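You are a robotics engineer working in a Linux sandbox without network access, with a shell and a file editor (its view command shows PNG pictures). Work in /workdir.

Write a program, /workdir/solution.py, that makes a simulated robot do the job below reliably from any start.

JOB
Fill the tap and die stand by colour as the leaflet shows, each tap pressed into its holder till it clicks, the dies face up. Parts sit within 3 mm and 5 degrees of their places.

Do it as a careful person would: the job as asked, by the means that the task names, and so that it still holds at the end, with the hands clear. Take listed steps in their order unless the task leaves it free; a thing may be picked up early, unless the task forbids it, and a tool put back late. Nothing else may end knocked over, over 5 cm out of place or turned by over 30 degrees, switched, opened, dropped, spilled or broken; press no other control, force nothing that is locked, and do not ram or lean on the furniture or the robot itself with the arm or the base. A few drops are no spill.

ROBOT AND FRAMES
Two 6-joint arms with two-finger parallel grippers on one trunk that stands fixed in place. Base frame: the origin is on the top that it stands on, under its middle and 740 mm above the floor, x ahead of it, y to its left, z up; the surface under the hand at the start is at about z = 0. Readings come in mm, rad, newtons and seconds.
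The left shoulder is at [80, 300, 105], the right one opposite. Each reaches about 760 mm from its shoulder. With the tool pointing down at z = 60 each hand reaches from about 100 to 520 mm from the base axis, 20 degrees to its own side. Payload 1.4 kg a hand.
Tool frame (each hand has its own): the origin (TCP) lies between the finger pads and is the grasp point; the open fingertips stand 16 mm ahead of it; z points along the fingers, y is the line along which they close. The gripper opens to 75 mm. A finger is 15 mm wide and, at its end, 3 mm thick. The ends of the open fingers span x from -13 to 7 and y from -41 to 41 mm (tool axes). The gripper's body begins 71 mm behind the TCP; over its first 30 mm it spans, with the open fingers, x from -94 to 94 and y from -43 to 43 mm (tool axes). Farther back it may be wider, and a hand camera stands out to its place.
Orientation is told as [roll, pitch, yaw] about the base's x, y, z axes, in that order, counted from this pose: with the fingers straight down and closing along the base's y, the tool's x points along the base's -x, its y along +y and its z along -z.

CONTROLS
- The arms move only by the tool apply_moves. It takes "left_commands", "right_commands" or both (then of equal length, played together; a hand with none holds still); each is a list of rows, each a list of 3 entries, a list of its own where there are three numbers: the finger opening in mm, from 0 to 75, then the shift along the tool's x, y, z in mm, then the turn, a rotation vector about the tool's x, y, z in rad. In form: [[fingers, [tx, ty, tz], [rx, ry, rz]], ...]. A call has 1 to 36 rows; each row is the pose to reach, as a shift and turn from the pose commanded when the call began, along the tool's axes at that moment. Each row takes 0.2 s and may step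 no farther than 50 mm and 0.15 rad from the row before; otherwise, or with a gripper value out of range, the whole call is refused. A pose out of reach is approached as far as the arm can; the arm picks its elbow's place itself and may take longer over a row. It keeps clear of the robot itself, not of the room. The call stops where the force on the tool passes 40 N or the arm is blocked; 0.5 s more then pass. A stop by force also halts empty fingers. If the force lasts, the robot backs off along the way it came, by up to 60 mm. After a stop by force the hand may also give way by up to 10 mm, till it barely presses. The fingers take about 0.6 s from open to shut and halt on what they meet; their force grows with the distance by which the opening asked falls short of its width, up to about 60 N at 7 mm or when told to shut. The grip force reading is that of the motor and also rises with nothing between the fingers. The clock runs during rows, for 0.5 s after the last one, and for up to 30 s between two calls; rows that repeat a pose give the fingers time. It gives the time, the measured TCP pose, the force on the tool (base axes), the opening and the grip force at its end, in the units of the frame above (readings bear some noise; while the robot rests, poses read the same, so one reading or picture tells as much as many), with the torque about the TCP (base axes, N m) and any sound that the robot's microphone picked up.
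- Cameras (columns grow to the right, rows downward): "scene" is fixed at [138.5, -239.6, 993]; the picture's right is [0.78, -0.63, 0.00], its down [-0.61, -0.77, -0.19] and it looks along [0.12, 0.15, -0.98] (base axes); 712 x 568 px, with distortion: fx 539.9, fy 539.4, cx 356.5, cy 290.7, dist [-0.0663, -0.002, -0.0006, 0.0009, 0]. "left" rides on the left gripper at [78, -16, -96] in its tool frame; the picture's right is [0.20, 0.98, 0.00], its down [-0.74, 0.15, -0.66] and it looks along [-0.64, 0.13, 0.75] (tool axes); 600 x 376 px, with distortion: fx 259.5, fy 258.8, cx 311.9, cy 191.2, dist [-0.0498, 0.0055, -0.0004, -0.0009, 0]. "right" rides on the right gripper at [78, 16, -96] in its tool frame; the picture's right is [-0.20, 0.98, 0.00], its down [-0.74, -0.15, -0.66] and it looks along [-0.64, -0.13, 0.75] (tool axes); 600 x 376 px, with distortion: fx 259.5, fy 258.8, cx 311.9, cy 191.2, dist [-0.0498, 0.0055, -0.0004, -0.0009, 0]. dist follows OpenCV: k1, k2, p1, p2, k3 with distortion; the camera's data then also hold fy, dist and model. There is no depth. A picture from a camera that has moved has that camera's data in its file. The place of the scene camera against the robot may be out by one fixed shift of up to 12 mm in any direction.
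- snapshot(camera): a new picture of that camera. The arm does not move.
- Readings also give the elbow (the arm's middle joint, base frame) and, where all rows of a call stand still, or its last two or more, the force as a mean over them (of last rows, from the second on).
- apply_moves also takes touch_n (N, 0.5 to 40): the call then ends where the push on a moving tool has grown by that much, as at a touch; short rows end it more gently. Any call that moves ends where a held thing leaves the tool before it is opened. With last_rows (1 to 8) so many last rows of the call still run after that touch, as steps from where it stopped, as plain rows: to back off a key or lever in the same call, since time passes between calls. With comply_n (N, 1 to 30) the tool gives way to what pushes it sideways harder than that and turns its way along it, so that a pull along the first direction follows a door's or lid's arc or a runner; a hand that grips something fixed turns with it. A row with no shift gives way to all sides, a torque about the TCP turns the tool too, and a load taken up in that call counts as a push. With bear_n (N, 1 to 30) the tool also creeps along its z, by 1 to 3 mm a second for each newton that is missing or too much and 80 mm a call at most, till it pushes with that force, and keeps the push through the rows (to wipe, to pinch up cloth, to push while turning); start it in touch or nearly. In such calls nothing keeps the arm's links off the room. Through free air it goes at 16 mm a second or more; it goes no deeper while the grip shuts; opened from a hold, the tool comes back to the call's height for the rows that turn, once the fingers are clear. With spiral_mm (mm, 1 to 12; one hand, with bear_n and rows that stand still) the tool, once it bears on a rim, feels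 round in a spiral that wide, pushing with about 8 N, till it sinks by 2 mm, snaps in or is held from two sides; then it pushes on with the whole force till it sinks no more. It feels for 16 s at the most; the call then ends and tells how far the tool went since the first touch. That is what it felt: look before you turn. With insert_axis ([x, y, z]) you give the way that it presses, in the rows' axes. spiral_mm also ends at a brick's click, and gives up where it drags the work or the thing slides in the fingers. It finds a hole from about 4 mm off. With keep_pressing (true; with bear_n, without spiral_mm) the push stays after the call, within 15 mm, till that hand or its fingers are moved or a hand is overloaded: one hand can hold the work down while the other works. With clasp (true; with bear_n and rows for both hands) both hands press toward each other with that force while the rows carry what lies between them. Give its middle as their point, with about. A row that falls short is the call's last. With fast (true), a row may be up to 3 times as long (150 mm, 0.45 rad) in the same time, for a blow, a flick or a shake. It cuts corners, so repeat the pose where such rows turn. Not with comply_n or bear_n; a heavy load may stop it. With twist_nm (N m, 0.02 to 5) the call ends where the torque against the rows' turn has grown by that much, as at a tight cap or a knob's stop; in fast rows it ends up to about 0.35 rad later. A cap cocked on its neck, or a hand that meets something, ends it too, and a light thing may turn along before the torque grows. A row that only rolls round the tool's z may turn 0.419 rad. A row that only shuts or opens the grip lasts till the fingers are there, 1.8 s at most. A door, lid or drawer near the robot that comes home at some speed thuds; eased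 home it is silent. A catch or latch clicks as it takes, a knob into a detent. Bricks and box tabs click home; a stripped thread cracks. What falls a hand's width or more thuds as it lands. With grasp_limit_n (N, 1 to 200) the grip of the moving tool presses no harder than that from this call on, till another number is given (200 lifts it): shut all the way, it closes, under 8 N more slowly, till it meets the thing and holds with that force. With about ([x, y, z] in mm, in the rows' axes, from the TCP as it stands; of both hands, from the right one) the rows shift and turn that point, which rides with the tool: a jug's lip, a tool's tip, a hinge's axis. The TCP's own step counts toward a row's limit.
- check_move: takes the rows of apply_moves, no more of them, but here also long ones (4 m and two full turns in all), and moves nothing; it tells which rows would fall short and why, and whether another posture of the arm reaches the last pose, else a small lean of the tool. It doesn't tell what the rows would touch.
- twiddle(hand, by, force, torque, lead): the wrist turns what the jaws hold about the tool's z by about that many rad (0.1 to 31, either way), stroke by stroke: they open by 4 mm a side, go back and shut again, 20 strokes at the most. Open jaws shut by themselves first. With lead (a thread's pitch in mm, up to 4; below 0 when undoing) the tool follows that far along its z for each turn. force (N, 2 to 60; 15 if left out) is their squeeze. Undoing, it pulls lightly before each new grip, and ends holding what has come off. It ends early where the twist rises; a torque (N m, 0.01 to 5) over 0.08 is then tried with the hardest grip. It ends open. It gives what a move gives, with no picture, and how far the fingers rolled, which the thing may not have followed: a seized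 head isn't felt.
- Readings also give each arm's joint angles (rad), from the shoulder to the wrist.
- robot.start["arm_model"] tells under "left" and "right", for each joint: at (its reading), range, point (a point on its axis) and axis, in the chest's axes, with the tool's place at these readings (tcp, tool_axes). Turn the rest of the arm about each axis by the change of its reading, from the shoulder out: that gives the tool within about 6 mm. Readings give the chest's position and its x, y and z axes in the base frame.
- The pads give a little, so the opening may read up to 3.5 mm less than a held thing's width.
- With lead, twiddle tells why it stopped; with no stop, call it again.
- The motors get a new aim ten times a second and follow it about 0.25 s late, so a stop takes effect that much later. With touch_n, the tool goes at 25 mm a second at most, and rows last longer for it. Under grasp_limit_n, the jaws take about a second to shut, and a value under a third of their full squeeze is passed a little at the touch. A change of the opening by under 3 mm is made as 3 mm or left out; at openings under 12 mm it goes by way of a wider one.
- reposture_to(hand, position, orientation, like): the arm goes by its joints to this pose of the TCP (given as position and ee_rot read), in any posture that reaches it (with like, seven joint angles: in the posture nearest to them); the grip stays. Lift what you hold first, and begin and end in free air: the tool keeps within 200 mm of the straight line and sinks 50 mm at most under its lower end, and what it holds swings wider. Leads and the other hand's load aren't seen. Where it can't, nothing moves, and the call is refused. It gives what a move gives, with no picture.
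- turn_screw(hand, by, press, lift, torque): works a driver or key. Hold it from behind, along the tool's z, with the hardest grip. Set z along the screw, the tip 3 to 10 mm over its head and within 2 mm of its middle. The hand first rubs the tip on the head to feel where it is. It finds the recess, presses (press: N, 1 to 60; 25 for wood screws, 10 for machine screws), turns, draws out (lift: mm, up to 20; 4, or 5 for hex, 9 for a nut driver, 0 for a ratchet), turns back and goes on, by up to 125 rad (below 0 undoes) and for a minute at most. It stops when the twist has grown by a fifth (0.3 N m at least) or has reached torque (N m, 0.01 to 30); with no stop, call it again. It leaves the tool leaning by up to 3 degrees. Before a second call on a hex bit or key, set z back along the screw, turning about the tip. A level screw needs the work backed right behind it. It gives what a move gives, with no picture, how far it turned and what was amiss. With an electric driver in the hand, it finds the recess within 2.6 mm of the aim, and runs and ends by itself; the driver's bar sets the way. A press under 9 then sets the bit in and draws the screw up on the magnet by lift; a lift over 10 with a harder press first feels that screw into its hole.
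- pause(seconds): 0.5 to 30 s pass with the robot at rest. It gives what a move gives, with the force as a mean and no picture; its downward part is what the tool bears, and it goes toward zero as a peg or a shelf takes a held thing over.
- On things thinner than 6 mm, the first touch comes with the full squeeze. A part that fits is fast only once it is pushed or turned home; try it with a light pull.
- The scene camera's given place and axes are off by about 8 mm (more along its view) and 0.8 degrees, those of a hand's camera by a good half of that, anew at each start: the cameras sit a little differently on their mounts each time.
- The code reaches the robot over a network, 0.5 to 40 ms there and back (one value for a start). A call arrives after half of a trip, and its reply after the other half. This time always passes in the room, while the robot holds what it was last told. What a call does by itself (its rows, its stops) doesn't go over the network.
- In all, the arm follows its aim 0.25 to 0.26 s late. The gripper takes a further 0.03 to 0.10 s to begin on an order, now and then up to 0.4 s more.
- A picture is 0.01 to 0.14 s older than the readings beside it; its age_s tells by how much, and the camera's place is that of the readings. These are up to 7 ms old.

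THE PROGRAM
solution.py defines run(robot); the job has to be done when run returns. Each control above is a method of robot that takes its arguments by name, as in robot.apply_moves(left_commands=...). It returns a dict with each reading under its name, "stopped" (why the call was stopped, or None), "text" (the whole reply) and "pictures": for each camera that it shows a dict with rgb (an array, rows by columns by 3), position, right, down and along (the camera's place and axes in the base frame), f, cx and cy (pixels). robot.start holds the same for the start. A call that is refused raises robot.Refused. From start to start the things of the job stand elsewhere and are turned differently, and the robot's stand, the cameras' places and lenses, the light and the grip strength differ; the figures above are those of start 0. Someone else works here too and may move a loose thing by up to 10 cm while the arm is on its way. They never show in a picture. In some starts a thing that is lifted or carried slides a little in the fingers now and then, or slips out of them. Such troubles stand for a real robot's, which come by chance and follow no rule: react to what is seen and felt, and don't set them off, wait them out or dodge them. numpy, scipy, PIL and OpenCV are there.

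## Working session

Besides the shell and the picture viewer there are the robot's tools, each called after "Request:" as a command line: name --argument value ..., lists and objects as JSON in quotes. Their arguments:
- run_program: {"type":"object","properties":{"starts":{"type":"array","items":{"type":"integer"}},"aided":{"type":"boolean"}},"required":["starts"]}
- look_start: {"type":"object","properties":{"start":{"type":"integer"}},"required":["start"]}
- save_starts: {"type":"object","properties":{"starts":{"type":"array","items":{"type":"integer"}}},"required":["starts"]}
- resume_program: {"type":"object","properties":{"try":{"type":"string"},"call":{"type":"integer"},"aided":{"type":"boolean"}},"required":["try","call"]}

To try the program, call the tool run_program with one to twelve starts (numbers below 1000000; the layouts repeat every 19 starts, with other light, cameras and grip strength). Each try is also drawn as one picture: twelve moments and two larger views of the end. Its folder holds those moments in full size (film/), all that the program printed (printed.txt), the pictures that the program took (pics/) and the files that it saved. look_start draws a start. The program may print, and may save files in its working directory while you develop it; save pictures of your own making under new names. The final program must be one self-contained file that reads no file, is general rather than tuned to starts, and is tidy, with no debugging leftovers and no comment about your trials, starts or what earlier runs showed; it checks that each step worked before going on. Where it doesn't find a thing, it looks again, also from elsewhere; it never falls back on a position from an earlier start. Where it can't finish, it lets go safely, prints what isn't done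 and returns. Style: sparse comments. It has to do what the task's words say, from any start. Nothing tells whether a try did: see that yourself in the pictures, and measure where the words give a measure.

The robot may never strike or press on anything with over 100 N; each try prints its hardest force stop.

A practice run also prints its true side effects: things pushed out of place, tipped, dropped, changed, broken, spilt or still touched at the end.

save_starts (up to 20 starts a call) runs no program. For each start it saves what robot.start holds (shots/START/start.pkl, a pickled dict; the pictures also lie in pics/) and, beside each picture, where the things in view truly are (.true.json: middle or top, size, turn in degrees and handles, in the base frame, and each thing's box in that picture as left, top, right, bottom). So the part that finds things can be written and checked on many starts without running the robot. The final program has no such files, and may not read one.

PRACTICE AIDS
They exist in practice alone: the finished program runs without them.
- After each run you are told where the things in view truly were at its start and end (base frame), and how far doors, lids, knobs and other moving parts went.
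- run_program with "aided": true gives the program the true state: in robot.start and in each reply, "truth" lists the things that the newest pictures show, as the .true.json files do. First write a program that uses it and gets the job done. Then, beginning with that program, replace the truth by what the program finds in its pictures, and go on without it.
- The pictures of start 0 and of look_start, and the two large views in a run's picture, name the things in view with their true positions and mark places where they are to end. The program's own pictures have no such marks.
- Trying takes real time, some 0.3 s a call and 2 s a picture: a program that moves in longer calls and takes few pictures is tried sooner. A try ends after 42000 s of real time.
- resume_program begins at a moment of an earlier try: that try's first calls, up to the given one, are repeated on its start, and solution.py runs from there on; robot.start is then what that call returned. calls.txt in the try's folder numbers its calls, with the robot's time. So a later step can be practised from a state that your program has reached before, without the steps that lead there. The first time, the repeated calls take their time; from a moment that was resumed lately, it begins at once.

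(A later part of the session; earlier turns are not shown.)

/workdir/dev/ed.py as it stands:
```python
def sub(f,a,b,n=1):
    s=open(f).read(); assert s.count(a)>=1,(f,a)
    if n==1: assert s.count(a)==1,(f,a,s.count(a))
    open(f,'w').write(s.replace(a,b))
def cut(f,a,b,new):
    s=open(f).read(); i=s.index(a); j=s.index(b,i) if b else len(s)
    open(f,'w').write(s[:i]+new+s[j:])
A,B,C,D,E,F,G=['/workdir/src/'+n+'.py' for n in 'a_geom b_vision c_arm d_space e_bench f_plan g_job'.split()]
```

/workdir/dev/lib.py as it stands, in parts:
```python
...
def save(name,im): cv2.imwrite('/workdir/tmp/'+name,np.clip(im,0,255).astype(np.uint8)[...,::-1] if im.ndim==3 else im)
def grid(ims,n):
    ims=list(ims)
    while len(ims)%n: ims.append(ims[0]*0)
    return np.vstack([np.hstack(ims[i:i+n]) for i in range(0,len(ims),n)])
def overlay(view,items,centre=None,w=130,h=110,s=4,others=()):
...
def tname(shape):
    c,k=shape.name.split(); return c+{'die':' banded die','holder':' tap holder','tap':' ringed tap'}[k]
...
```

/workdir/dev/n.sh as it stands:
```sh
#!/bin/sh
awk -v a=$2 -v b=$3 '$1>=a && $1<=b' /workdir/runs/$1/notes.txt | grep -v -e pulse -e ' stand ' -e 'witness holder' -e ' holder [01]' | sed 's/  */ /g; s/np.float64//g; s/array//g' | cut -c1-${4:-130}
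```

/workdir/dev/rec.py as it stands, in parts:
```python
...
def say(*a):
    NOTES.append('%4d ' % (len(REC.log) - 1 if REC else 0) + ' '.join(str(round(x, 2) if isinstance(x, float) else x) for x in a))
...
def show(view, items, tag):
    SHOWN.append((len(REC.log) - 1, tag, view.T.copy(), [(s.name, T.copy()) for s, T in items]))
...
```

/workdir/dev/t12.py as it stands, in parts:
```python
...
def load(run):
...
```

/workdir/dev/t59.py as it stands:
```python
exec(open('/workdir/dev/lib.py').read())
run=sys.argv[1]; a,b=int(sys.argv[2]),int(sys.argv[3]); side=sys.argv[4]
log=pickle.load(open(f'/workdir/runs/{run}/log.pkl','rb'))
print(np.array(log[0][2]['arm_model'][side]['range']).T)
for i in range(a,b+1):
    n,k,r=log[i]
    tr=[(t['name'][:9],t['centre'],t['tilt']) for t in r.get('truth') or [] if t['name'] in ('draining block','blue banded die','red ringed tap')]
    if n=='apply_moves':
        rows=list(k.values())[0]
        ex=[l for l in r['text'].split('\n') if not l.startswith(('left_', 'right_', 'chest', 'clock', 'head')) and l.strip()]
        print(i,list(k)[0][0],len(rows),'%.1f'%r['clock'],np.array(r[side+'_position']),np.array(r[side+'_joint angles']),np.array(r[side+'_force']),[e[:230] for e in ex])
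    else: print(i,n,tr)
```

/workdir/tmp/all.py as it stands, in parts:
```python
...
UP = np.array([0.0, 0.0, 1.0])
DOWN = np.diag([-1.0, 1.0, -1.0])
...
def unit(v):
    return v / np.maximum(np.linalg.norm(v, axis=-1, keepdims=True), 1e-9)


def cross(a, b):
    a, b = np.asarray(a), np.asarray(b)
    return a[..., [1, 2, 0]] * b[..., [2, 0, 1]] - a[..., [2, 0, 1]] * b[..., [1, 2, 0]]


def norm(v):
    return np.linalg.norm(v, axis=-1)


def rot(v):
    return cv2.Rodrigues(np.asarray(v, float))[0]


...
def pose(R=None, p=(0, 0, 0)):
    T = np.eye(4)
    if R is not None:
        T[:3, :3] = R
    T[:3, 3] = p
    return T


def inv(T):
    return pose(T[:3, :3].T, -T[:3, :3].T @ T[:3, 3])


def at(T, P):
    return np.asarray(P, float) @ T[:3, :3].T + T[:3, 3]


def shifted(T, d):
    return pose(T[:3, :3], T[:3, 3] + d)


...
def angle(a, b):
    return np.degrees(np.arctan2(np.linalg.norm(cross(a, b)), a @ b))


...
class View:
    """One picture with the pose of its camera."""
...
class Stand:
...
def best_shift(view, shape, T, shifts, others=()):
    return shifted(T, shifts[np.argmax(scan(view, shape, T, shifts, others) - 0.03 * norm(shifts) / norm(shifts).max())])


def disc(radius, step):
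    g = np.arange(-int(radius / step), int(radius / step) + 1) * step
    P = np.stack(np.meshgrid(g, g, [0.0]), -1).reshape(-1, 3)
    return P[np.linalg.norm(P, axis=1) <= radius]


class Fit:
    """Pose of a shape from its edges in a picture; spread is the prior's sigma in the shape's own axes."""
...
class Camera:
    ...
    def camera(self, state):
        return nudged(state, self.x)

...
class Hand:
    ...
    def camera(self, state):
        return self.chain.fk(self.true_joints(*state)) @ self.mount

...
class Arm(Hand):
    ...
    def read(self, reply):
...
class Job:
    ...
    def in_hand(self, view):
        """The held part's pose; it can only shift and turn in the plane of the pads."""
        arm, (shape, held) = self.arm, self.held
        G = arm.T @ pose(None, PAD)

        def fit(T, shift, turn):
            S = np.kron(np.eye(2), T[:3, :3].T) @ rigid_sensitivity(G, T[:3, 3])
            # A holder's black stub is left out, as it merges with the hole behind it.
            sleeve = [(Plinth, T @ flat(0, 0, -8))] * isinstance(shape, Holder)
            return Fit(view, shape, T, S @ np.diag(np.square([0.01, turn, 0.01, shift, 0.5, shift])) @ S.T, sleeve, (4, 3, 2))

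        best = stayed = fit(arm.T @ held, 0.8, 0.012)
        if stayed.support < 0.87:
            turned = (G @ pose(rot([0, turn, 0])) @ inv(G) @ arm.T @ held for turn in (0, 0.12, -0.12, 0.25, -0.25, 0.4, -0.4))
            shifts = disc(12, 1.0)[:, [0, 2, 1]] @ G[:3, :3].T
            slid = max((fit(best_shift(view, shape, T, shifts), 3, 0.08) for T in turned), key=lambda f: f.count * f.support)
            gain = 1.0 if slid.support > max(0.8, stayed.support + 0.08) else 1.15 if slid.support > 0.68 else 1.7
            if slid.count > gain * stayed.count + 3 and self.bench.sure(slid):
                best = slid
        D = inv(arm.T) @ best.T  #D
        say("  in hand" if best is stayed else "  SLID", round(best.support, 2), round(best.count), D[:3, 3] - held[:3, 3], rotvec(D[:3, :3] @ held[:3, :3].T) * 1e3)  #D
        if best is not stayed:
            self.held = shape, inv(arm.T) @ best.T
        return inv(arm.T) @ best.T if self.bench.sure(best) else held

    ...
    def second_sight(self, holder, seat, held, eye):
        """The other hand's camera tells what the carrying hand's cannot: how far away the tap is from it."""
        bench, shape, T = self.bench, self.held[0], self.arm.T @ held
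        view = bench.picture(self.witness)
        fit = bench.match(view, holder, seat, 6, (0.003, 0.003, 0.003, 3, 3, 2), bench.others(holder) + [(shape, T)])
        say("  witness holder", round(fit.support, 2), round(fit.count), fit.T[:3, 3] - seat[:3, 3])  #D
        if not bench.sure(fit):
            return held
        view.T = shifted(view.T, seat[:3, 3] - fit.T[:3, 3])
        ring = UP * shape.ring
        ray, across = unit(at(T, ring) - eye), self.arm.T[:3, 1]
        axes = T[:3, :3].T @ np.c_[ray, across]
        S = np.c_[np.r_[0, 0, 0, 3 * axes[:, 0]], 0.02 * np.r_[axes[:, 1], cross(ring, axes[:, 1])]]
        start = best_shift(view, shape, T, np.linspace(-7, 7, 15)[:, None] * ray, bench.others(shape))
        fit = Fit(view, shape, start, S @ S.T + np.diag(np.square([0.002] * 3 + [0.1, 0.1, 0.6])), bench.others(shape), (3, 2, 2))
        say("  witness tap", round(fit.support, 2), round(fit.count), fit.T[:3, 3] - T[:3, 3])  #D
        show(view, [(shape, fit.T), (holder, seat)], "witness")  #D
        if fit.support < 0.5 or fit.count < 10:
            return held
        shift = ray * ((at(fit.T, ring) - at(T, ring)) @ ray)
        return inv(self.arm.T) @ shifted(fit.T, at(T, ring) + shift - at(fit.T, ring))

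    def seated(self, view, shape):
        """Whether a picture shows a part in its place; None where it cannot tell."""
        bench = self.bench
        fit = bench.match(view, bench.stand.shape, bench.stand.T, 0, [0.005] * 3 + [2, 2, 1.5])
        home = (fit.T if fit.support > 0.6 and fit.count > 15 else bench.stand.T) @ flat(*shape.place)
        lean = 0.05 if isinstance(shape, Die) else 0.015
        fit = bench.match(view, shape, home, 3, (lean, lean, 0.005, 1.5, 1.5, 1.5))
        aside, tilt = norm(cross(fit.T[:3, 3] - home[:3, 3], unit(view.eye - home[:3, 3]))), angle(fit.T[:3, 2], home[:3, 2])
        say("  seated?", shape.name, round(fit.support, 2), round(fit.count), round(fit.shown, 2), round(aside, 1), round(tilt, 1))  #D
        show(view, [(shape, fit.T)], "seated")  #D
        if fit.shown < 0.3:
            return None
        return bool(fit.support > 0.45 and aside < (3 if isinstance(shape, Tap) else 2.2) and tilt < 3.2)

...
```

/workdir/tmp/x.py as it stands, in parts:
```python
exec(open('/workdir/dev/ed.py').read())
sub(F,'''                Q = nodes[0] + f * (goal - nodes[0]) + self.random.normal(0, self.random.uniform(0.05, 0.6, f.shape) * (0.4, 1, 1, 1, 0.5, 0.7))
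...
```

```bash
cd /workdir && export OMP_NUM_THREADS=1 OPENBLAS_NUM_THREADS=1; sh dev/n.sh 025_start295 130 162; python3 dev/t59.py 025_start295 131 140 right | cut -c1-150; sh dev/n.sh 025_start319 334 510 100 | grep -v -e "lower -9" -e "lower -5"| head -150
```

```text
 130 seated? blue die 0.92 55 1.0 0.2 0.4
 130 yellow die right (yaw 99 tilt 44) 22.1 [120. 15. 0.]
 132 spot 0.96 67 [-0.7 4. -0.2]
 134 spot 0.66 28 [-0.5 3.7 0.1]
 134 at grasp [ 6.3 16.2 0.8]
 139 SNAG the arm met something
 139 TRUE yellow banded die [526.0, -21.0, 6.0] tilt 0 [0.0, 11.0]
 139 yellow die right (yaw -84 tilt -20) 26.4 [ 90. -90. 0.]
 142 spot 1.0 48 [-0.4 0.6 -5.1]
 144 spot 0.94 45 [-0.5 -0.4 -3.2]
 144 at grasp [ 5.4 6.5 -2.3]
 148 spot 0.81 39 [-0.1 -1.6 -1.9]
 148 at grasp [ 1.4 -0.1 1. ]
 149 gap 28.7 52.0
 150 in hand 0.86 25 [-0.6 -0.7 0.7] [-2.5 7.2 -0.8]
 153 SLID 0.95 29 [-3.2 0. -0.3] [ -0.5 -371. -0.3]
 161 yellow die right (yaw 58 tilt 0) 3.6 [ 336.4 -101.8 22. ]
[[-2.58 -1.54  0.    0.03 -1.54  0.03 -2.06]
 [ 3.02  2.06  0.    3.05  1.54  3.11  2.06]]
131 r 29 241.6 [539.8 -58.8  60.5] [ 0.3   0.99  0.    0.7   1.23  0.8  -1.34] [-3.3 -1.7 -0.9] ["right joints allow a turn about the tool's z of: [0.
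132 snapshot [('blue band', [347.0, -304.0, 33.0], 0), ('red ringe', [272.0, 6.0, 54.0], 0), ('draining ', [370.0, 6.0, 14.0], 0)]
133 r 5 243.4 [519.1 -38.   23. ] [ 0.35  1.    0.    0.83  1.13  0.79 -1.27] [ 0.3 -3.   4.3] ["right joints allow a turn about the tool's z of: [0.5
134 snapshot [('blue band', [347.0, -304.0, 33.0], 0), ('red ringe', [272.0, 6.0, 54.0], 0), ('draining ', [370.0, 6.0, 14.0], 0)]
135 r 3 244.8 [519.2 -36.8  23.3] [ 0.36  1.    0.    0.83  1.12  0.79 -1.24] [-1.9 -5.   5. ] ["right joints allow a turn about the tool's z of: [0.5
136 r 2 245.7 [519.3 -37.3  23.4] [ 0.36  1.    0.    0.83  1.12  0.8  -1.24] [-1.2 -3.9  3.8] ["right joints allow a turn about the tool's z of: [0.5
137 r 2 246.6 [519.7 -38.2  24.2] [ 0.35  0.99  0.    0.84  1.12  0.8  -1.24] [5.5 0.1 3.7] ["right joints allow a turn about the tool's z of: [0.698,
138 r 2 247.6 [519.7 -38.2  24.2] [ 0.35  0.99  0.    0.84  1.11  0.8  -1.24] [5.9 0.1 3.3] ["right joints allow a turn about the tool's z of: [0.698,
139 r 5 249.1 [522.4 -69.2  55.3] [ 0.29  0.98  0.    0.73  1.29  0.79 -1.32] [-4.  -1.5 -1.9] ["right joints allow a turn about the tool's z of: [0.3
140 r 36 263.8 [510.7 -59.9 154.1] [0.29 0.81 0.   0.71 1.43 1.2  1.72] [5.6 1.7 1. ] ["right joints allow a turn about the tool's z of: [0.175, -0.17
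 334 yellow tap right (yaw 78 tilt 20) 3.4 [341.3 -56.4 28. ]
 336 spot 0.68 25 [-2.3 1.2 -0.1]
 338 spot 0.83 32 [-1.8 0.6 -0.3]
 338 at grasp [ 0.3 5.6 -15.4]
 340 spot 0.78 30 [-1.7 0.3 -0.2]
 340 at grasp [-0.3 0.5 -1. ]
 341 gap 8.5 55.2
 342 SLID 0.88 33 [-4.2 -0.2 0.3] [ 6.4 -81.4 -1. ]
 346 SLID 0.87 36 [10. 0.6 -1. ] [-12.9 232.5 8.1]
 347 ERR [0.5 0.6 1.7]
 347 miss [11.6 7.9 0. ] -5.12 tilt 13.9
 347 SNAG the part has turned in the fingers
 347 TRUE yellow ringed tap [355.0, -50.0, 106.0] tilt 6 [61.0, 150.0]
 352 in hand 0.81 34 [-0.3 0.1 0.1] [-3.2 -2.6 2.2]
 353 witness tap 0.68 27 [ 1. 0.9 -0.1]
 353 ERR [-1. -0.2 1.1]
 353 miss [1.2 3. 0. ] -9.39 tilt 1.5
 360 in hand 0.86 36 [-0.3 0. 0.1] [-2.6 -2.6 1.8]
 361 witness tap 0.58 24 [-0.4 -0.1 0.8]
 361 ERR [-0.1 0. 1.2]
 361 miss [ 2.9 -1.4 0. ] -2.33 tilt 0.5
 364 in hand 0.83 35 [-0.3 0. 0.1] [-2.6 -2.5 1.8]
 365 witness tap 0.62 26 [0.1 0.4 1.1]
 365 ERR [-0.1 0.2 0.5]
 365 miss [-1. -0.3 0. ] 0.02 tilt 0.4
 368 in hand 0.86 36 [-0.3 0. 0.2] [-2.1 -2.5 1.5]
 369 ERR [-1.4 -0.2 1.7]
 369 miss [-0. 0.3 0. ] 1.21 tilt 2.1
 372 lower -12 [-0.8 -0. -3.5]
 373 nudge [-2.2 0.2 -3.8]
 376 in hand 0.83 35 [-0.3 0.1 0. ] [-2. -1.3 1.3]
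 377 witness tap 0.7 29 [-0.2 0.2 1.2]
 377 ERR [-0.2 0. 1.3]
 377 miss [-3.9 -2.9 0. ] -5.2 tilt 0.3
 381 in hand 0.83 35 [-0.2 0. 0. ] [-1.7 -1.4 1.2]
 382 ERR [-0.1 -0.6 1.7]
 382 miss [1.4 0.3 0. ] 1.19 tilt 2.6
 386 in hand 0.83 35 [-0.2 0.1 0. ] [-2.1 -0.7 1.3]
 387 ERR [-0.8 -0.2 1.9]
 387 miss [-0.7 -0.5 0. ] -0.58 tilt 0.2
 390 lower -12 [-1.5 -0.1 -3.8]
 391 nudge [-3.3 0.1 -4.2]
 394 in hand 0.78 33 [-0.3 0.1 0.1] [-2.7 -2.4 1.8]
 395 ERR [-2.2 -1.8 1.2]
 395 miss [0.4 0.3 0. ] -5.27 tilt 0.9
 398 in hand 0.83 35 [-0.3 0.1 0. ] [-2.1 -1.7 1.4]
 399 ERR [-0.6 -0.3 2. ]
 399 miss [1.1 0.9 0. ] 0.51 tilt 1.8
 403 in hand 0.86 36 [-0.3 0. 0. ] [-2.4 -1.9 1.7]
 404 ERR [-0.8 -0.1 1.6]
 404 miss [-0.2 -0.1 0. ] 0.12 tilt 1.6
 407 lower -12 [ 0.9 0.9 -3.7]
 408 nudge [-0.7 1.3 -3.8]
 411 in hand 0.81 34 [-0.4 0.1 -0. ] [-1.7 -1.9 1.2]
 412 ERR [-1.2 -1.3 1.9]
 412 miss [-2. 0.7 0. ] -0.65 tilt 2.6
 419 in hand 0.88 37 [-0.3 0.1 -0.1] [-2.5 -1.1 1.6]
 420 ERR [-1.7 -0.6 2.1]
 420 miss [0.3 0. 0. ] -0.36 tilt 0.4
 423 lower -12 [-1.5 0.9 -3.7]
 424 nudge [-3.1 1.2 -3.9]
 427 in hand 0.81 34 [-0.3 0.1 -0.1] [-2.8 -1.4 1.8]
 428 ERR [-2.6 -0.9 2.7]
 428 miss [ 0.8 -3.3 0. ] -3.77 tilt 1.2
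 432 in hand 0.86 36 [-0.4 0.1 -0.1] [-2.4 -1.4 1.7]
 433 witness tap 0.58 24 [-0.3 0.1 2. ]
 433 ERR [1. 0. 1.]
 433 miss [1.3 0.4 0. ] -2.54 tilt 0.2
 437 in hand 0.86 36 [-0.3 0. -0.2] [-1.3 -0.1 0.9]
 438 witness tap 0.63 27 [-0.6 -0.1 1.8]
 438 ERR [0.7 0.3 0.9]
 438 miss [0. 1. 0.] -0.59 tilt 0.6
 441 lower -12 [ 0.6 -2.2 -2.3]
 442 nudge [-1. -2.3 -2.1]
 445 in hand 0.86 36 [-0.6 -0.1 -0.1] [-1.8 -2.6 1.4]
 446 ERR [-2.1 -1.5 2.5]
 446 miss [-3.6 0.9 0. ] -0.06 tilt 3.0
 451 in hand 0.84 35 [-0.6 -0.1 -0.1] [-2.7 -2.4 2.2]
 452 ERR [-0.7 -0.3 1.7]
 452 miss [0.5 0.4 0. ] -0.78 tilt 0.4
 456 sink 12 [ -3.3 -2.1 -11.7] [1.6, 2.2, 2.7] False
 457 sink 19 [ -2.7 -1.7 -13.6] [-0.5, -1.4, 6.8] False
 458 sink 24 [ -1.2 -0. -14.1] [-0.9, -1.8, 10.6] False
 459 sink 24 [ -1.1 0.3 -14.2] [-1.4, -0.8, 11.0] False
 463 in hand 0.83 35 [ 0.1 -0.3 -0.1] [-0.4 1.2 1. ]
 464 witness tap 0.79 32 [-0.3 0.2 0.9]
 464 ERR [-1. -0.5 0.5]
 464 miss [4.5 3.3 0. ] -4.03 tilt 2.9
 468 in hand 0.88 37 [ 0.1 -0.4 -0.2] [ 1.1 2.3 -0. ]
 469 witness tap 0.71 30 [-0.3 0.2 1.1]
 469 ERR [-1.2 0.4 1.3]
 469 miss [-0.2 0.6 0. ] -0.16 tilt 0.2
 472 lower -12 [ 2.7 0.8 -2.9]
 473 nudge [ 1.1 0.9 -3. ]
 476 in hand 0.88 37 [ 0.1 -0.4 -0.2] [ 2.3 2.7 -0.9]
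 477 witness tap 0.79 33 [-1. -0.2 1.6]
 477 ERR [-0.9 -0.4 0.5]
 477 miss [-1.6 -0.1 0. ] -2.96 tilt 1.1
 483 in hand 0.88 37 [ 0. -0.4 -0.2] [1. 1. 0.1]
 484 witness tap 0.62 26 [-1.7 -0.9 1.6]
 484 ERR [-0.7 0.8 0.7]
 484 miss [0.9 0.7 0. ] 1.08 tilt 3.7
 486 in hand 0.87 36 [-0.1 -0.4 -0.1] [1.1 0. 0.1]
 487 ERR [-1.8 -0.7 2.5]
 487 miss [-1.8 -0.9 0. ] 0.04 tilt 0.8
 491 in hand 0.85 36 [-0.1 -0.3 -0.1] [ 0.3 -0.3 0.5]
 492 witness tap 0.72 30 [-0.6 -0. 1.8]
 492 ERR [-0.8 0.5 0.9]
 492 miss [-0.1 1.3 0. ] -1.63 tilt 1.4
 494 in hand 0.83 35 [-0.1 -0.4 -0.2] [ 1.9 0.4 -0.5]
 495 witness tap 0.72 30 [-0.6 0. 1.3]
 495 ERR [-0.5 0.8 0.3]
 495 miss [0.4 0.7 0. ] 0.77 tilt 0.8
 499 sink 12 [ -0.8 -1.1 -13.7] [2.4, 2.3, 1.9] False
 500 sink 19 [ -1.1 -1. -19.8] [1.9, 2.1, 0.8] False
 501 sink 24 [ -1.4 -0.7 -24. ] [0.2, -0.5, 6.0] False
 502 press 10 [336.7 -58.3 25.6] [0.8, 0.4, 6.1] False
 503 REMARK None ['heard: snap']
 503 press 14.4 [334.6 -58.6 24.1] [1.1, 0.8, 12.8] True
 505 in hand 0.82 34 [ 0.6 -0.2 -0.9] [-1. 6.6 1.1]
 508 TRUE yellow ringed tap [357.0, -50.0, 72.0] tilt 0 [28.0, 116.0]
 509 seated? yellow tap 0.83 30 0.9 1.0 0.3
 509 red tap right (yaw 71 tilt 10) 2.7 [ 339.5 -121.6 28. ]
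```

```bash
cd /workdir && export OMP_NUM_THREADS=1 OPENBLAS_NUM_THREADS=1; cat > dev/t71.py <<'E'
exec(open('/workdir/dev/lib.py').read())
run=sys.argv[1]; calls=[int(a) for a in sys.argv[2:]]
log=pickle.load(open(f'/workdir/runs/{run}/log.pkl','rb')); shown=pickle.load(open(f'/workdir/runs/{run}/shown.pkl','rb'))
S={s.name:s for s in [k(c) for k in (Die,Holder,Tap) for c in range(4)]+[Stand()]}
ims=[];raw=[]
for n,tag,T,items in shown:
    if n in calls:
        pic=list(log[n][2]['pictures'].values())[0]
        v=View(pic); v.T=T
        its=[(S[a],b) for a,b in items]; c=at(its[0][1],UP*38)
        ims.append(overlay(v,its,c,w=70,h=120,s=5))
        v.rgb=np.asarray(pic['rgb'],np.float32)
        raw.append(overlay(v,[],c,w=70,h=120,s=5))
        print(n,tag,[(t['tilt'],t['centre']) for t in log[n][2]['truth'] if t['name']==tname(its[0][0])],'est tilt',angle(its[0][1][:3,2],UP).round(1))
save('a.png',grid(ims+raw,len(ims)))
E
python3 dev/t71.py 025_start319 340 342 346 353 365
```

```text
340 spot [(0, [323.0, 63.0, 49.0])] est tilt 0.1
342 gripped [(0, [324.0, 63.0, 49.0])] est tilt 4.7
353 witness [(7, [355.0, -53.0, 111.0])] est tilt 1.5
353 seat [(7, [355.0, -53.0, 111.0])] est tilt 1.5
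365 witness [(6, [358.0, -49.0, 101.0])] est tilt 0.4
365 seat [(6, [358.0, -49.0, 101.0])] est tilt 0.4
```

View /workdir/tmp/a.png

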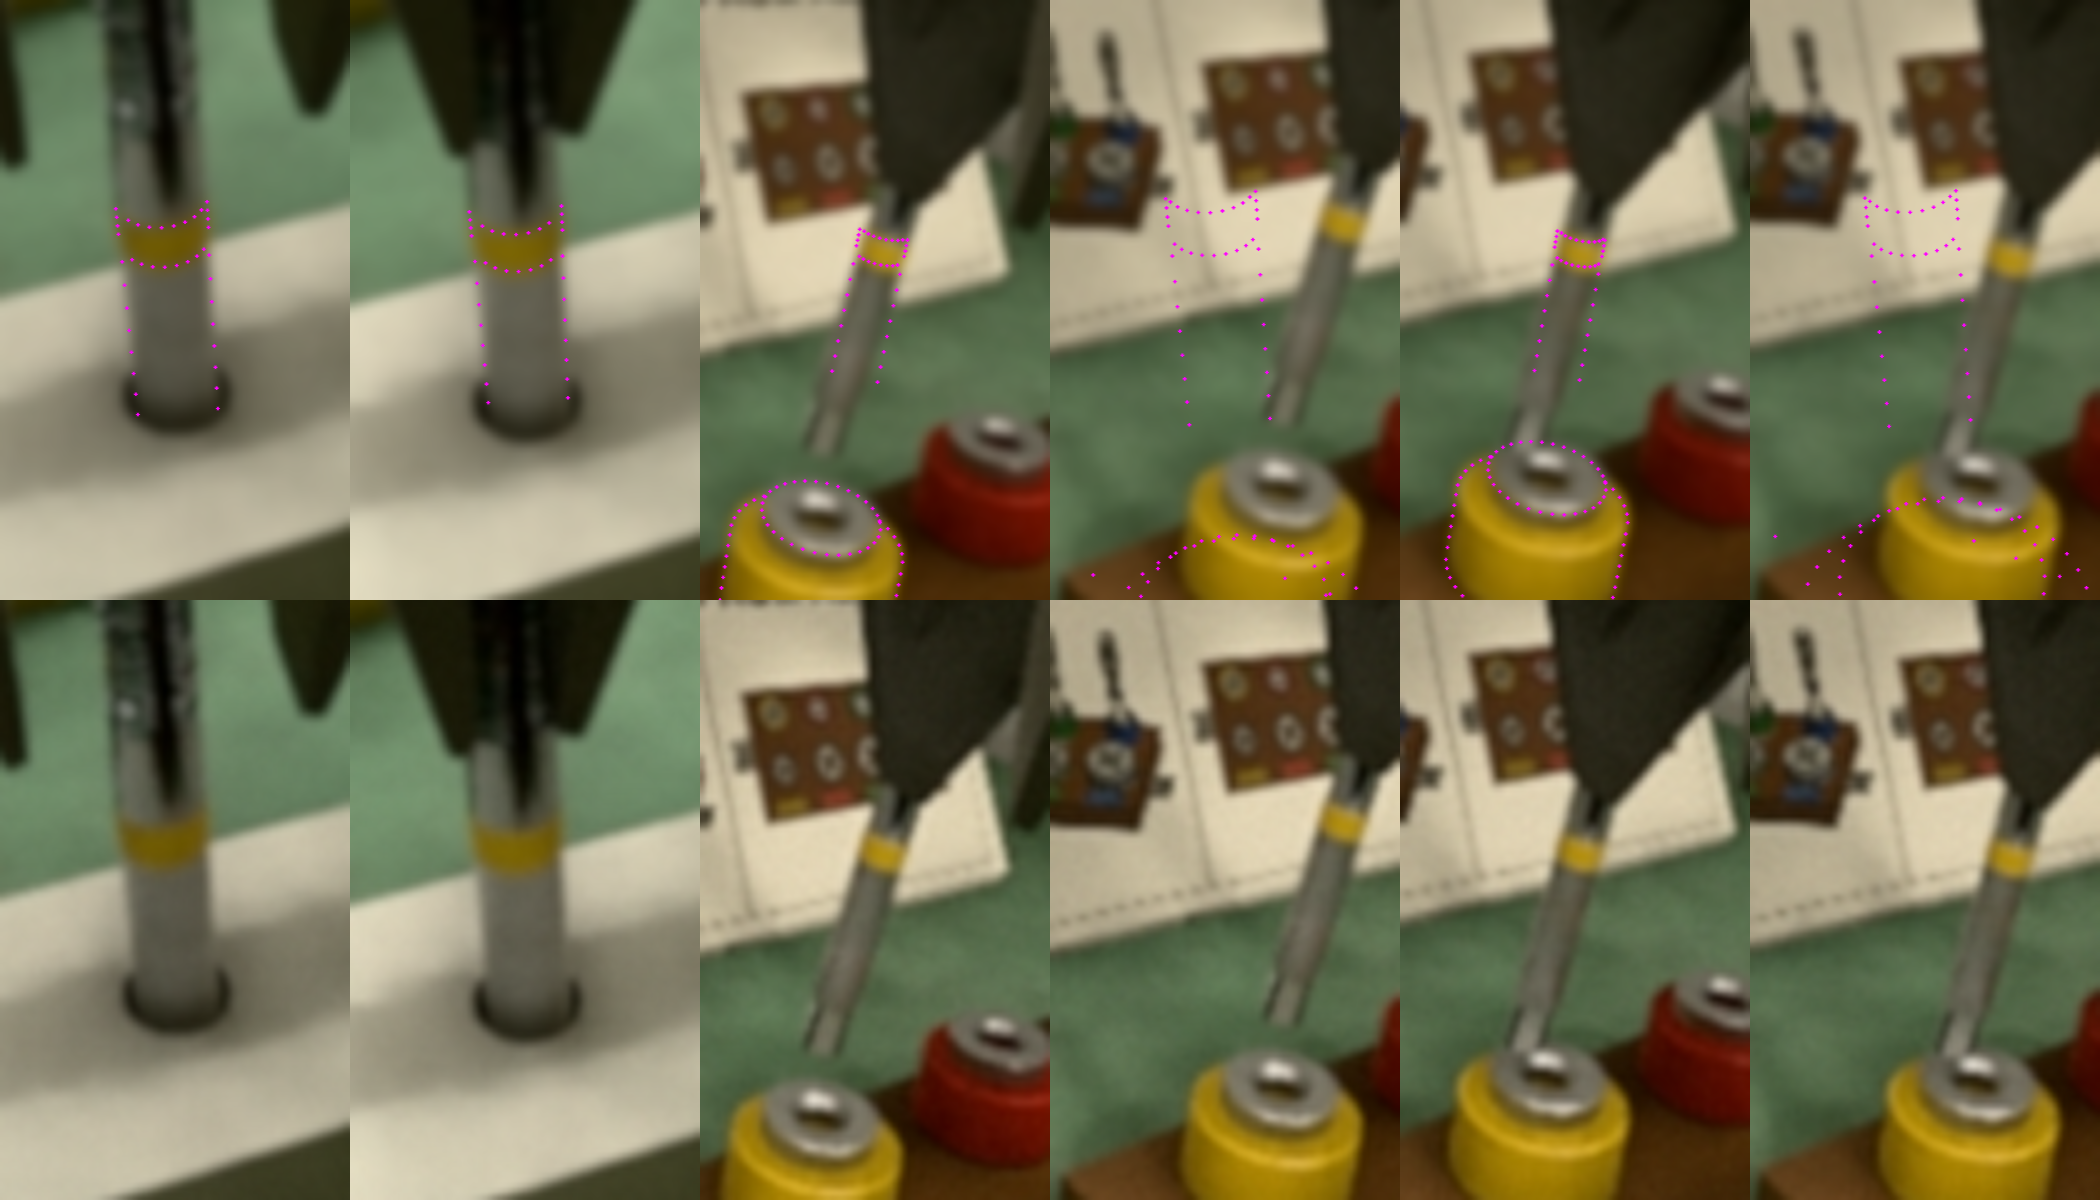

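```bash
cd /workdir && export OMP_NUM_THREADS=1 OPENBLAS_NUM_THREADS=1; cat > dev/t72.py <<'E'
exec(open('/workdir/dev/lib.py').read())
rnd=np.random.default_rng(0)
S={s.name:s for s in [k(c) for k in (Die,Holder,Tap) for c in range(4)]+[Stand()]}
def side_fit(view,shape,T,ray,across,others,bias):
    ring=at(T,UP*shape.ring); fits=[]
    for turn in (0,0.07,-0.07,0.14,-0.14,0.22,-0.22,0.3,-0.3):
        R=rot(across*turn); P=pose(R,ring-R@ring)@T
        axes=P[:3,:3].T@np.c_[ray,across]
        S=np.c_[np.r_[0,0,0,3*axes[:,0]],0.035*np.r_[axes[:,1],cross(UP*shape.ring,axes[:,1])]]
        start=best_shift(view,shape,P,np.linspace(-9,9,19)[:,None]*ray,others)
        f=Fit(view,shape,start,S@S.T+np.diag(np.square([0.002]*3+[0.1,0.1,0.6])),others,(3,2,2))
        fits.append((f.support-bias*abs(turn),f))
    return max(fits,key=lambda f:f[0])[1]
res=[]
for run in sys.argv[1:]:
  for d in sorted(glob.glob(f'/workdir/runs/{run}*')):
    if not os.path.exists(d+'/shown.pkl'): continue
    log=pickle.load(open(d+'/log.pkl','rb')); shown=pickle.load(open(d+'/shown.pkl','rb')); row=[]
    for k,(n,tag,T,items) in enumerate(shown):
        if tag!='witness': continue
        name=list(log[n][2]['pictures'])[0]; v=View(log[n][2]['pictures'][name]); v.T=T
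        own='left' if name=='right' else 'right'; j=n
        while log[j][0]!='apply_moves': j-=1
        R=Rotation.from_euler('xyz',log[j][2][own+'_ee_rot']).as_matrix()@DOWN
        shape,P=S[items[0][0]],items[0][1]; eye=shown[k+1][2][:3,3]
        ring=at(P,UP*shape.ring); ray=unit(ring-eye); across=R[:,1]
        tt=[t['tilt'] for t in log[n][2]['truth'] if t['name']==tname(shape)]
        if not tt: continue
        others=[(S[items[1][0]],items[1][1])]
        f0=side_fit(v,shape,P,ray,across,others,0.15)
        Q=rot(across*rnd.uniform(-0.25,0.25)); f1=side_fit(v,shape,shifted(pose(Q,ring-Q@ring)@P,ray*rnd.uniform(-4,4)),ray,across,others,0.15)
        res.append((tt[0],angle(P[:3,2],UP),angle(f0.T[:3,2],UP),angle(f1.T[:3,2],UP),norm((f0.T-P)[:3,3]),norm((f1.T-f0.T)[:3,3]),f0.support,f1.support))
        if res[-1][4]>1 or res[-1][5]>1.2: print(d[-12:],n,shape.name,np.array(res[-1]))
res=np.array(res); print(len(res),'tilt err old/new/perturbed',np.abs(res[:,1:4]-res[:,:1]).mean(0),'foot move',np.percentile(res[:,4],[50,90]),np.percentile(res[:,5],[50,90]))
E
timeout 570 python3 dev/t72.py 025 023_start30[123] 022
```

```text
025_start297 318 yellow tap [1.   0.9  2.86 2.49 1.49 0.25 0.88 0.87]
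025_start297 322 yellow tap [0.   0.29 1.84 6.18 1.45 6.28 0.83 0.85]
025_start298 340 yellow tap [0.   0.72 0.75 2.59 0.08 1.22 0.77 0.8 ]
025_start298 375 red tap [1.   1.62 1.06 2.78 0.48 1.24 0.97 0.94]
025_start298 419 green tap [1.   0.18 0.83 1.87 0.63 1.77 0.86 0.84]
025_start298 424 green tap [1.   0.99 1.87 2.22 1.33 0.28 0.84 0.84]
025_start298 428 green tap [1.   0.72 2.41 2.27 1.19 0.11 0.84 0.84]
025_start319 353 yellow tap [7.   1.5  7.47 6.48 4.47 0.73 0.83 0.81]
025_start319 361 yellow tap [6.   0.54 5.8  5.7  5.27 0.08 0.79 0.8 ]
025_start319 365 yellow tap [6.   0.39 5.08 5.06 4.   0.04 0.81 0.81]
025_start319 377 yellow tap [6.   0.29 4.41 4.71 3.29 0.21 0.82 0.82]
025_start319 433 yellow tap [6.   0.2  5.62 5.8  4.52 0.15 0.78 0.78]
025_start319 438 yellow tap [6.   0.57 5.17 4.84 4.53 0.23 0.77 0.77]
025_start319 469 yellow tap [2.   0.2  2.03 2.4  1.58 0.27 0.81 0.82]
025_start319 477 yellow tap [1.   1.14 0.63 1.05 1.28 0.27 0.85 0.84]
025_start319 484 yellow tap [1.   3.66 0.74 0.9  2.53 1.19 0.63 0.64]
025_start319 495 yellow tap [3.   0.8  2.6  2.62 1.37 0.09 0.73 0.69]
025_start319 522 red tap [0.   0.28 2.43 2.31 1.8  0.11 0.89 0.91]
023_start301 312 yellow tap [2.   0.29 1.73 1.67 1.46 2.63 0.84 0.83]
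023_start301 339 red tap [8.   0.98 8.43 8.72 6.73 0.2  0.91 0.9 ]
023_start301 347 red tap [7.   3.67 5.57 5.33 1.45 0.16 0.94 0.94]
023_start301 355 red tap [4.   0.57 2.53 3.16 1.71 0.42 0.92 0.92]
023_start302 488 green tap [1.   0.9  1.65 0.49 0.53 1.27 0.89 0.88]
023_start302 517 blue tap [1.   0.5  0.46 2.72 0.14 1.9  0.91 0.9 ]
023_start302 520 blue tap [0.   0.36 0.58 3.06 0.34 1.71 0.96 0.94]
023_start302 523 blue tap [1.   0.25 3.31 0.43 2.38 2.24 0.97 0.93]
023_start302 526 blue tap [0.   0.05 0.24 1.75 0.21 1.51 0.95 0.96]
023_start303 353 red tap [0.   1.41 3.79 4.12 2.03 0.24 0.92 0.92]
023_start303 359 red tap [ 1.    1.42  2.93  9.64  3.76 11.    0.81  0.81]
023_start303 398 green tap [1.   3.83 2.2  2.58 1.29 0.31 0.88 0.88]
023_start303 405 green tap [2.   0.63 0.91 6.45 1.11 4.7  0.75 0.73]
023_start303 440 blue tap [0.   0.16 0.65 1.19 0.47 1.35 0.97 0.95]
023_start303 443 blue tap [0.   0.26 0.3  2.86 0.02 1.94 0.98 1.  ]
022_start293 338 yellow tap [1.   2.52 2.94 5.3  0.36 1.95 0.77 0.76]
022_start293 344 yellow tap [1.   0.64 2.23 2.81 1.21 0.47 0.8  0.84]
022_start293 348 yellow tap [1.   0.16 2.24 0.16 1.81 1.8  0.76 0.74]
022_start293 461 blue tap [0.   0.08 0.74 2.64 0.55 1.39 0.94 0.94]
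022_start294 396 red tap [0.   0.48 0.04 1.8  0.3  1.32 0.87 0.88]
022_start294 451 green tap [0.   0.61 0.64 2.68 0.16 1.74 0.81 0.82]
022_start299 314 yellow tap [1.   1.6  4.11 2.72 1.97 1.15 0.91 0.89]
022_start299 420 blue tap [1.   0.71 0.81 1.   0.13 1.21 0.9  0.9 ]
022_start299 430 blue tap [1.   0.54 0.69 1.13 0.15 1.21 0.94 0.94]
121 tilt err old/new/perturbed [0.95 0.72 1.11] foot move [0.3  1.81] [0.43 1.51]
```

```bash
cd /workdir && export OMP_NUM_THREADS=1 OPENBLAS_NUM_THREADS=1; python3 - <<'E'
s=open('dev/t72.py').read()
s=s.replace("0.035*np.r_","0.02*np.r_").replace("(0,0.07,-0.07,0.14,-0.14,0.22,-0.22,0.3,-0.3)","[0]+[s*a for a in np.arange(0.08,0.33,0.04) for s in (1,-1)]").replace("f.support-bias*abs(turn)","f.support-0.06*bool(turn)-0.1*abs(turn)")
s=s.replace("f0.support,f1.support))","f0.support,f1.support))")
s=s.replace("if res[-1][4]>1 or res[-1][5]>1.2:","if res[-1][4]>1.5 or res[-1][5]>2.5:")
open('dev/t72.py','w').write(s)
E
timeout 570 python3 dev/t72.py 025 023_start30[123] 022 021
```

```text
025_start297 318 yellow tap [1.   0.9  1.14 5.32 0.14 3.36 0.85 0.88]
025_start297 322 yellow tap [0.   0.29 3.62 8.22 2.86 3.61 0.86 0.78]
025_start319 353 yellow tap [7.   1.5  7.36 8.7  4.34 1.09 0.84 0.8 ]
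025_start319 361 yellow tap [ 6.    0.54  3.92 11.25  3.93  5.97  0.76  0.75]
025_start319 365 yellow tap [6.   0.39 5.35 5.   4.18 0.26 0.8  0.8 ]
025_start319 377 yellow tap [6.   0.29 5.12 5.3  3.8  0.14 0.83 0.85]
025_start319 433 yellow tap [6.   0.2  5.5  5.56 4.44 0.04 0.81 0.76]
025_start319 438 yellow tap [6.   0.57 2.74 3.83 2.69 0.88 0.75 0.74]
025_start319 484 yellow tap [1.   3.66 2.5  1.29 1.01 3.03 0.68 0.64]
025_start319 565 green tap [1.   0.36 0.93 3.19 0.68 3.21 0.76 0.81]
023_start301 339 red tap [ 8.    0.98  8.06 13.03  6.43  4.01  0.89  0.84]
023_start303 359 red tap [1.   1.42 1.47 9.49 0.04 7.01 0.76 0.81]
022_start293 338 yellow tap [1.   2.52 2.81 6.11 0.25 2.77 0.75 0.76]
166 tilt err old/new/perturbed [0.8  0.58 1.29] foot move [0.13 0.96] [0.79 1.81]
```

```bash
cd /workdir && export OMP_NUM_THREADS=1 OPENBLAS_NUM_THREADS=1; python3 - <<'E'
exec(open('/workdir/dev/ed.py').read())
sub(G,"""            turned = (G @ pose(rot([0, turn, 0])) @ inv(G) @ arm.T @ held for turn in (0, 0.12, -0.12, 0.25, -0.25, 0.4, -0.4))
            shifts = disc(12, 1.0)[:, [0, 2, 1]] @ G[:3, :3].T
            slid = max((fit(best_shift(view, shape, T, shifts), 3, 0.08) for T in turned), key=lambda f: f.count * f.support)
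""","""            # A tap's turn hardly shows from here; it is left to the other hand's camera.
            turns, spread = ((0,), 0.025) if isinstance(shape, Tap) else ((0, 0.12, -0.12, 0.25, -0.25, 0.4, -0.4), 0.08)
            turned = (G @ pose(rot([0, turn, 0])) @ inv(G) @ arm.T @ held for turn in turns)
            shifts = disc(12, 1.0)[:, [0, 2, 1]] @ G[:3, :3].T
            slid = max((fit(best_shift(view, shape, T, shifts), 3, spread) for T in turned), key=lambda f: f.count * f.support)
""")
cut(G,"        ring = UP * shape.ring\n","    def seated(",'''        ring, others = UP * shape.ring, bench.others(shape)
        ray, across = unit(at(T, ring) - eye), self.arm.T[:3, 1]

        def turned(turn):
            start = pose(rot(across * turn), at(T, ring)) @ shifted(T, -at(T, ring))
            axes = start[:3, :3].T @ np.c_[ray, across]
            S = np.c_[np.r_[0, 0, 0, 3 * axes[:, 0]], 0.02 * np.r_[axes[:, 1], cross(ring, axes[:, 1])]]
            start = best_shift(view, shape, start, np.linspace(-9, 9, 19)[:, None] * ray, others)
            fit = Fit(view, shape, start, S @ S.T + np.diag(np.square([0.002] * 3 + [0.1, 0.1, 0.6])), others, (3, 2, 2))
            return fit.support - 0.06 * bool(turn) - 0.1 * abs(turn), fit

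        fit = max(map(turned, [0] + [s * turn for turn in np.arange(0.08, 0.4, 0.04) for s in (1, -1)]), key=lambda f: f[0])[1]
        say("  witness tap", round(fit.support, 2), round(fit.count), fit.T[:3, 3] - T[:3, 3], round(angle(fit.T[:3, 2], T[:3, 2]), 1))  #D
        show(view, [(shape, fit.T), (holder, seat)], "witness")  #D
        if fit.support < 0.5 or fit.count < 10:
            return held
        shift = ray * ((at(fit.T, ring) - at(T, ring)) @ ray)
        self.held = shape, inv(self.arm.T) @ shifted(fit.T, at(T, ring) + shift - at(fit.T, ring))
        return self.held[1]

''')
sub(G,"how far away the tap is from it.","how far away the tap is from it, and how it leans.")
E
grep -h "witness holder" runs/025_start319/notes.txt | awk '{print $1,$4,$5}' | tr '\n' ';'; echo; grep -h "witness holder" runs/02[1235]*/notes.txt | awk '{n++; if ($4<=0.5||($5<=26&&$4<=0.85)) b++} END {print b,n}'
```

```text
347 0.47 34;353 0.51 35;361 0.52 33;365 0.51 32;369 0.49 31;377 0.52 34;382 0.48 32;387 0.48 32;395 0.46 32;399 0.48 33;404 0.45 31;412 0.47 33;420 0.44 30;428 0.48 33;433 0.51 35;438 0.54 38;446 0.45 31;452 0.46 30;464 0.52 35;469 0.54 36;477 0.63 44;484 0.54 37;487 0.49 34;492 0.54 37;495 0.51 35;522 0.89 51;530 0.96 48;537 0.96 49;565 0.89 50;573 0.88 42;602 0.95 53;610 0.91 44;613 0.94 43;
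26 192
```

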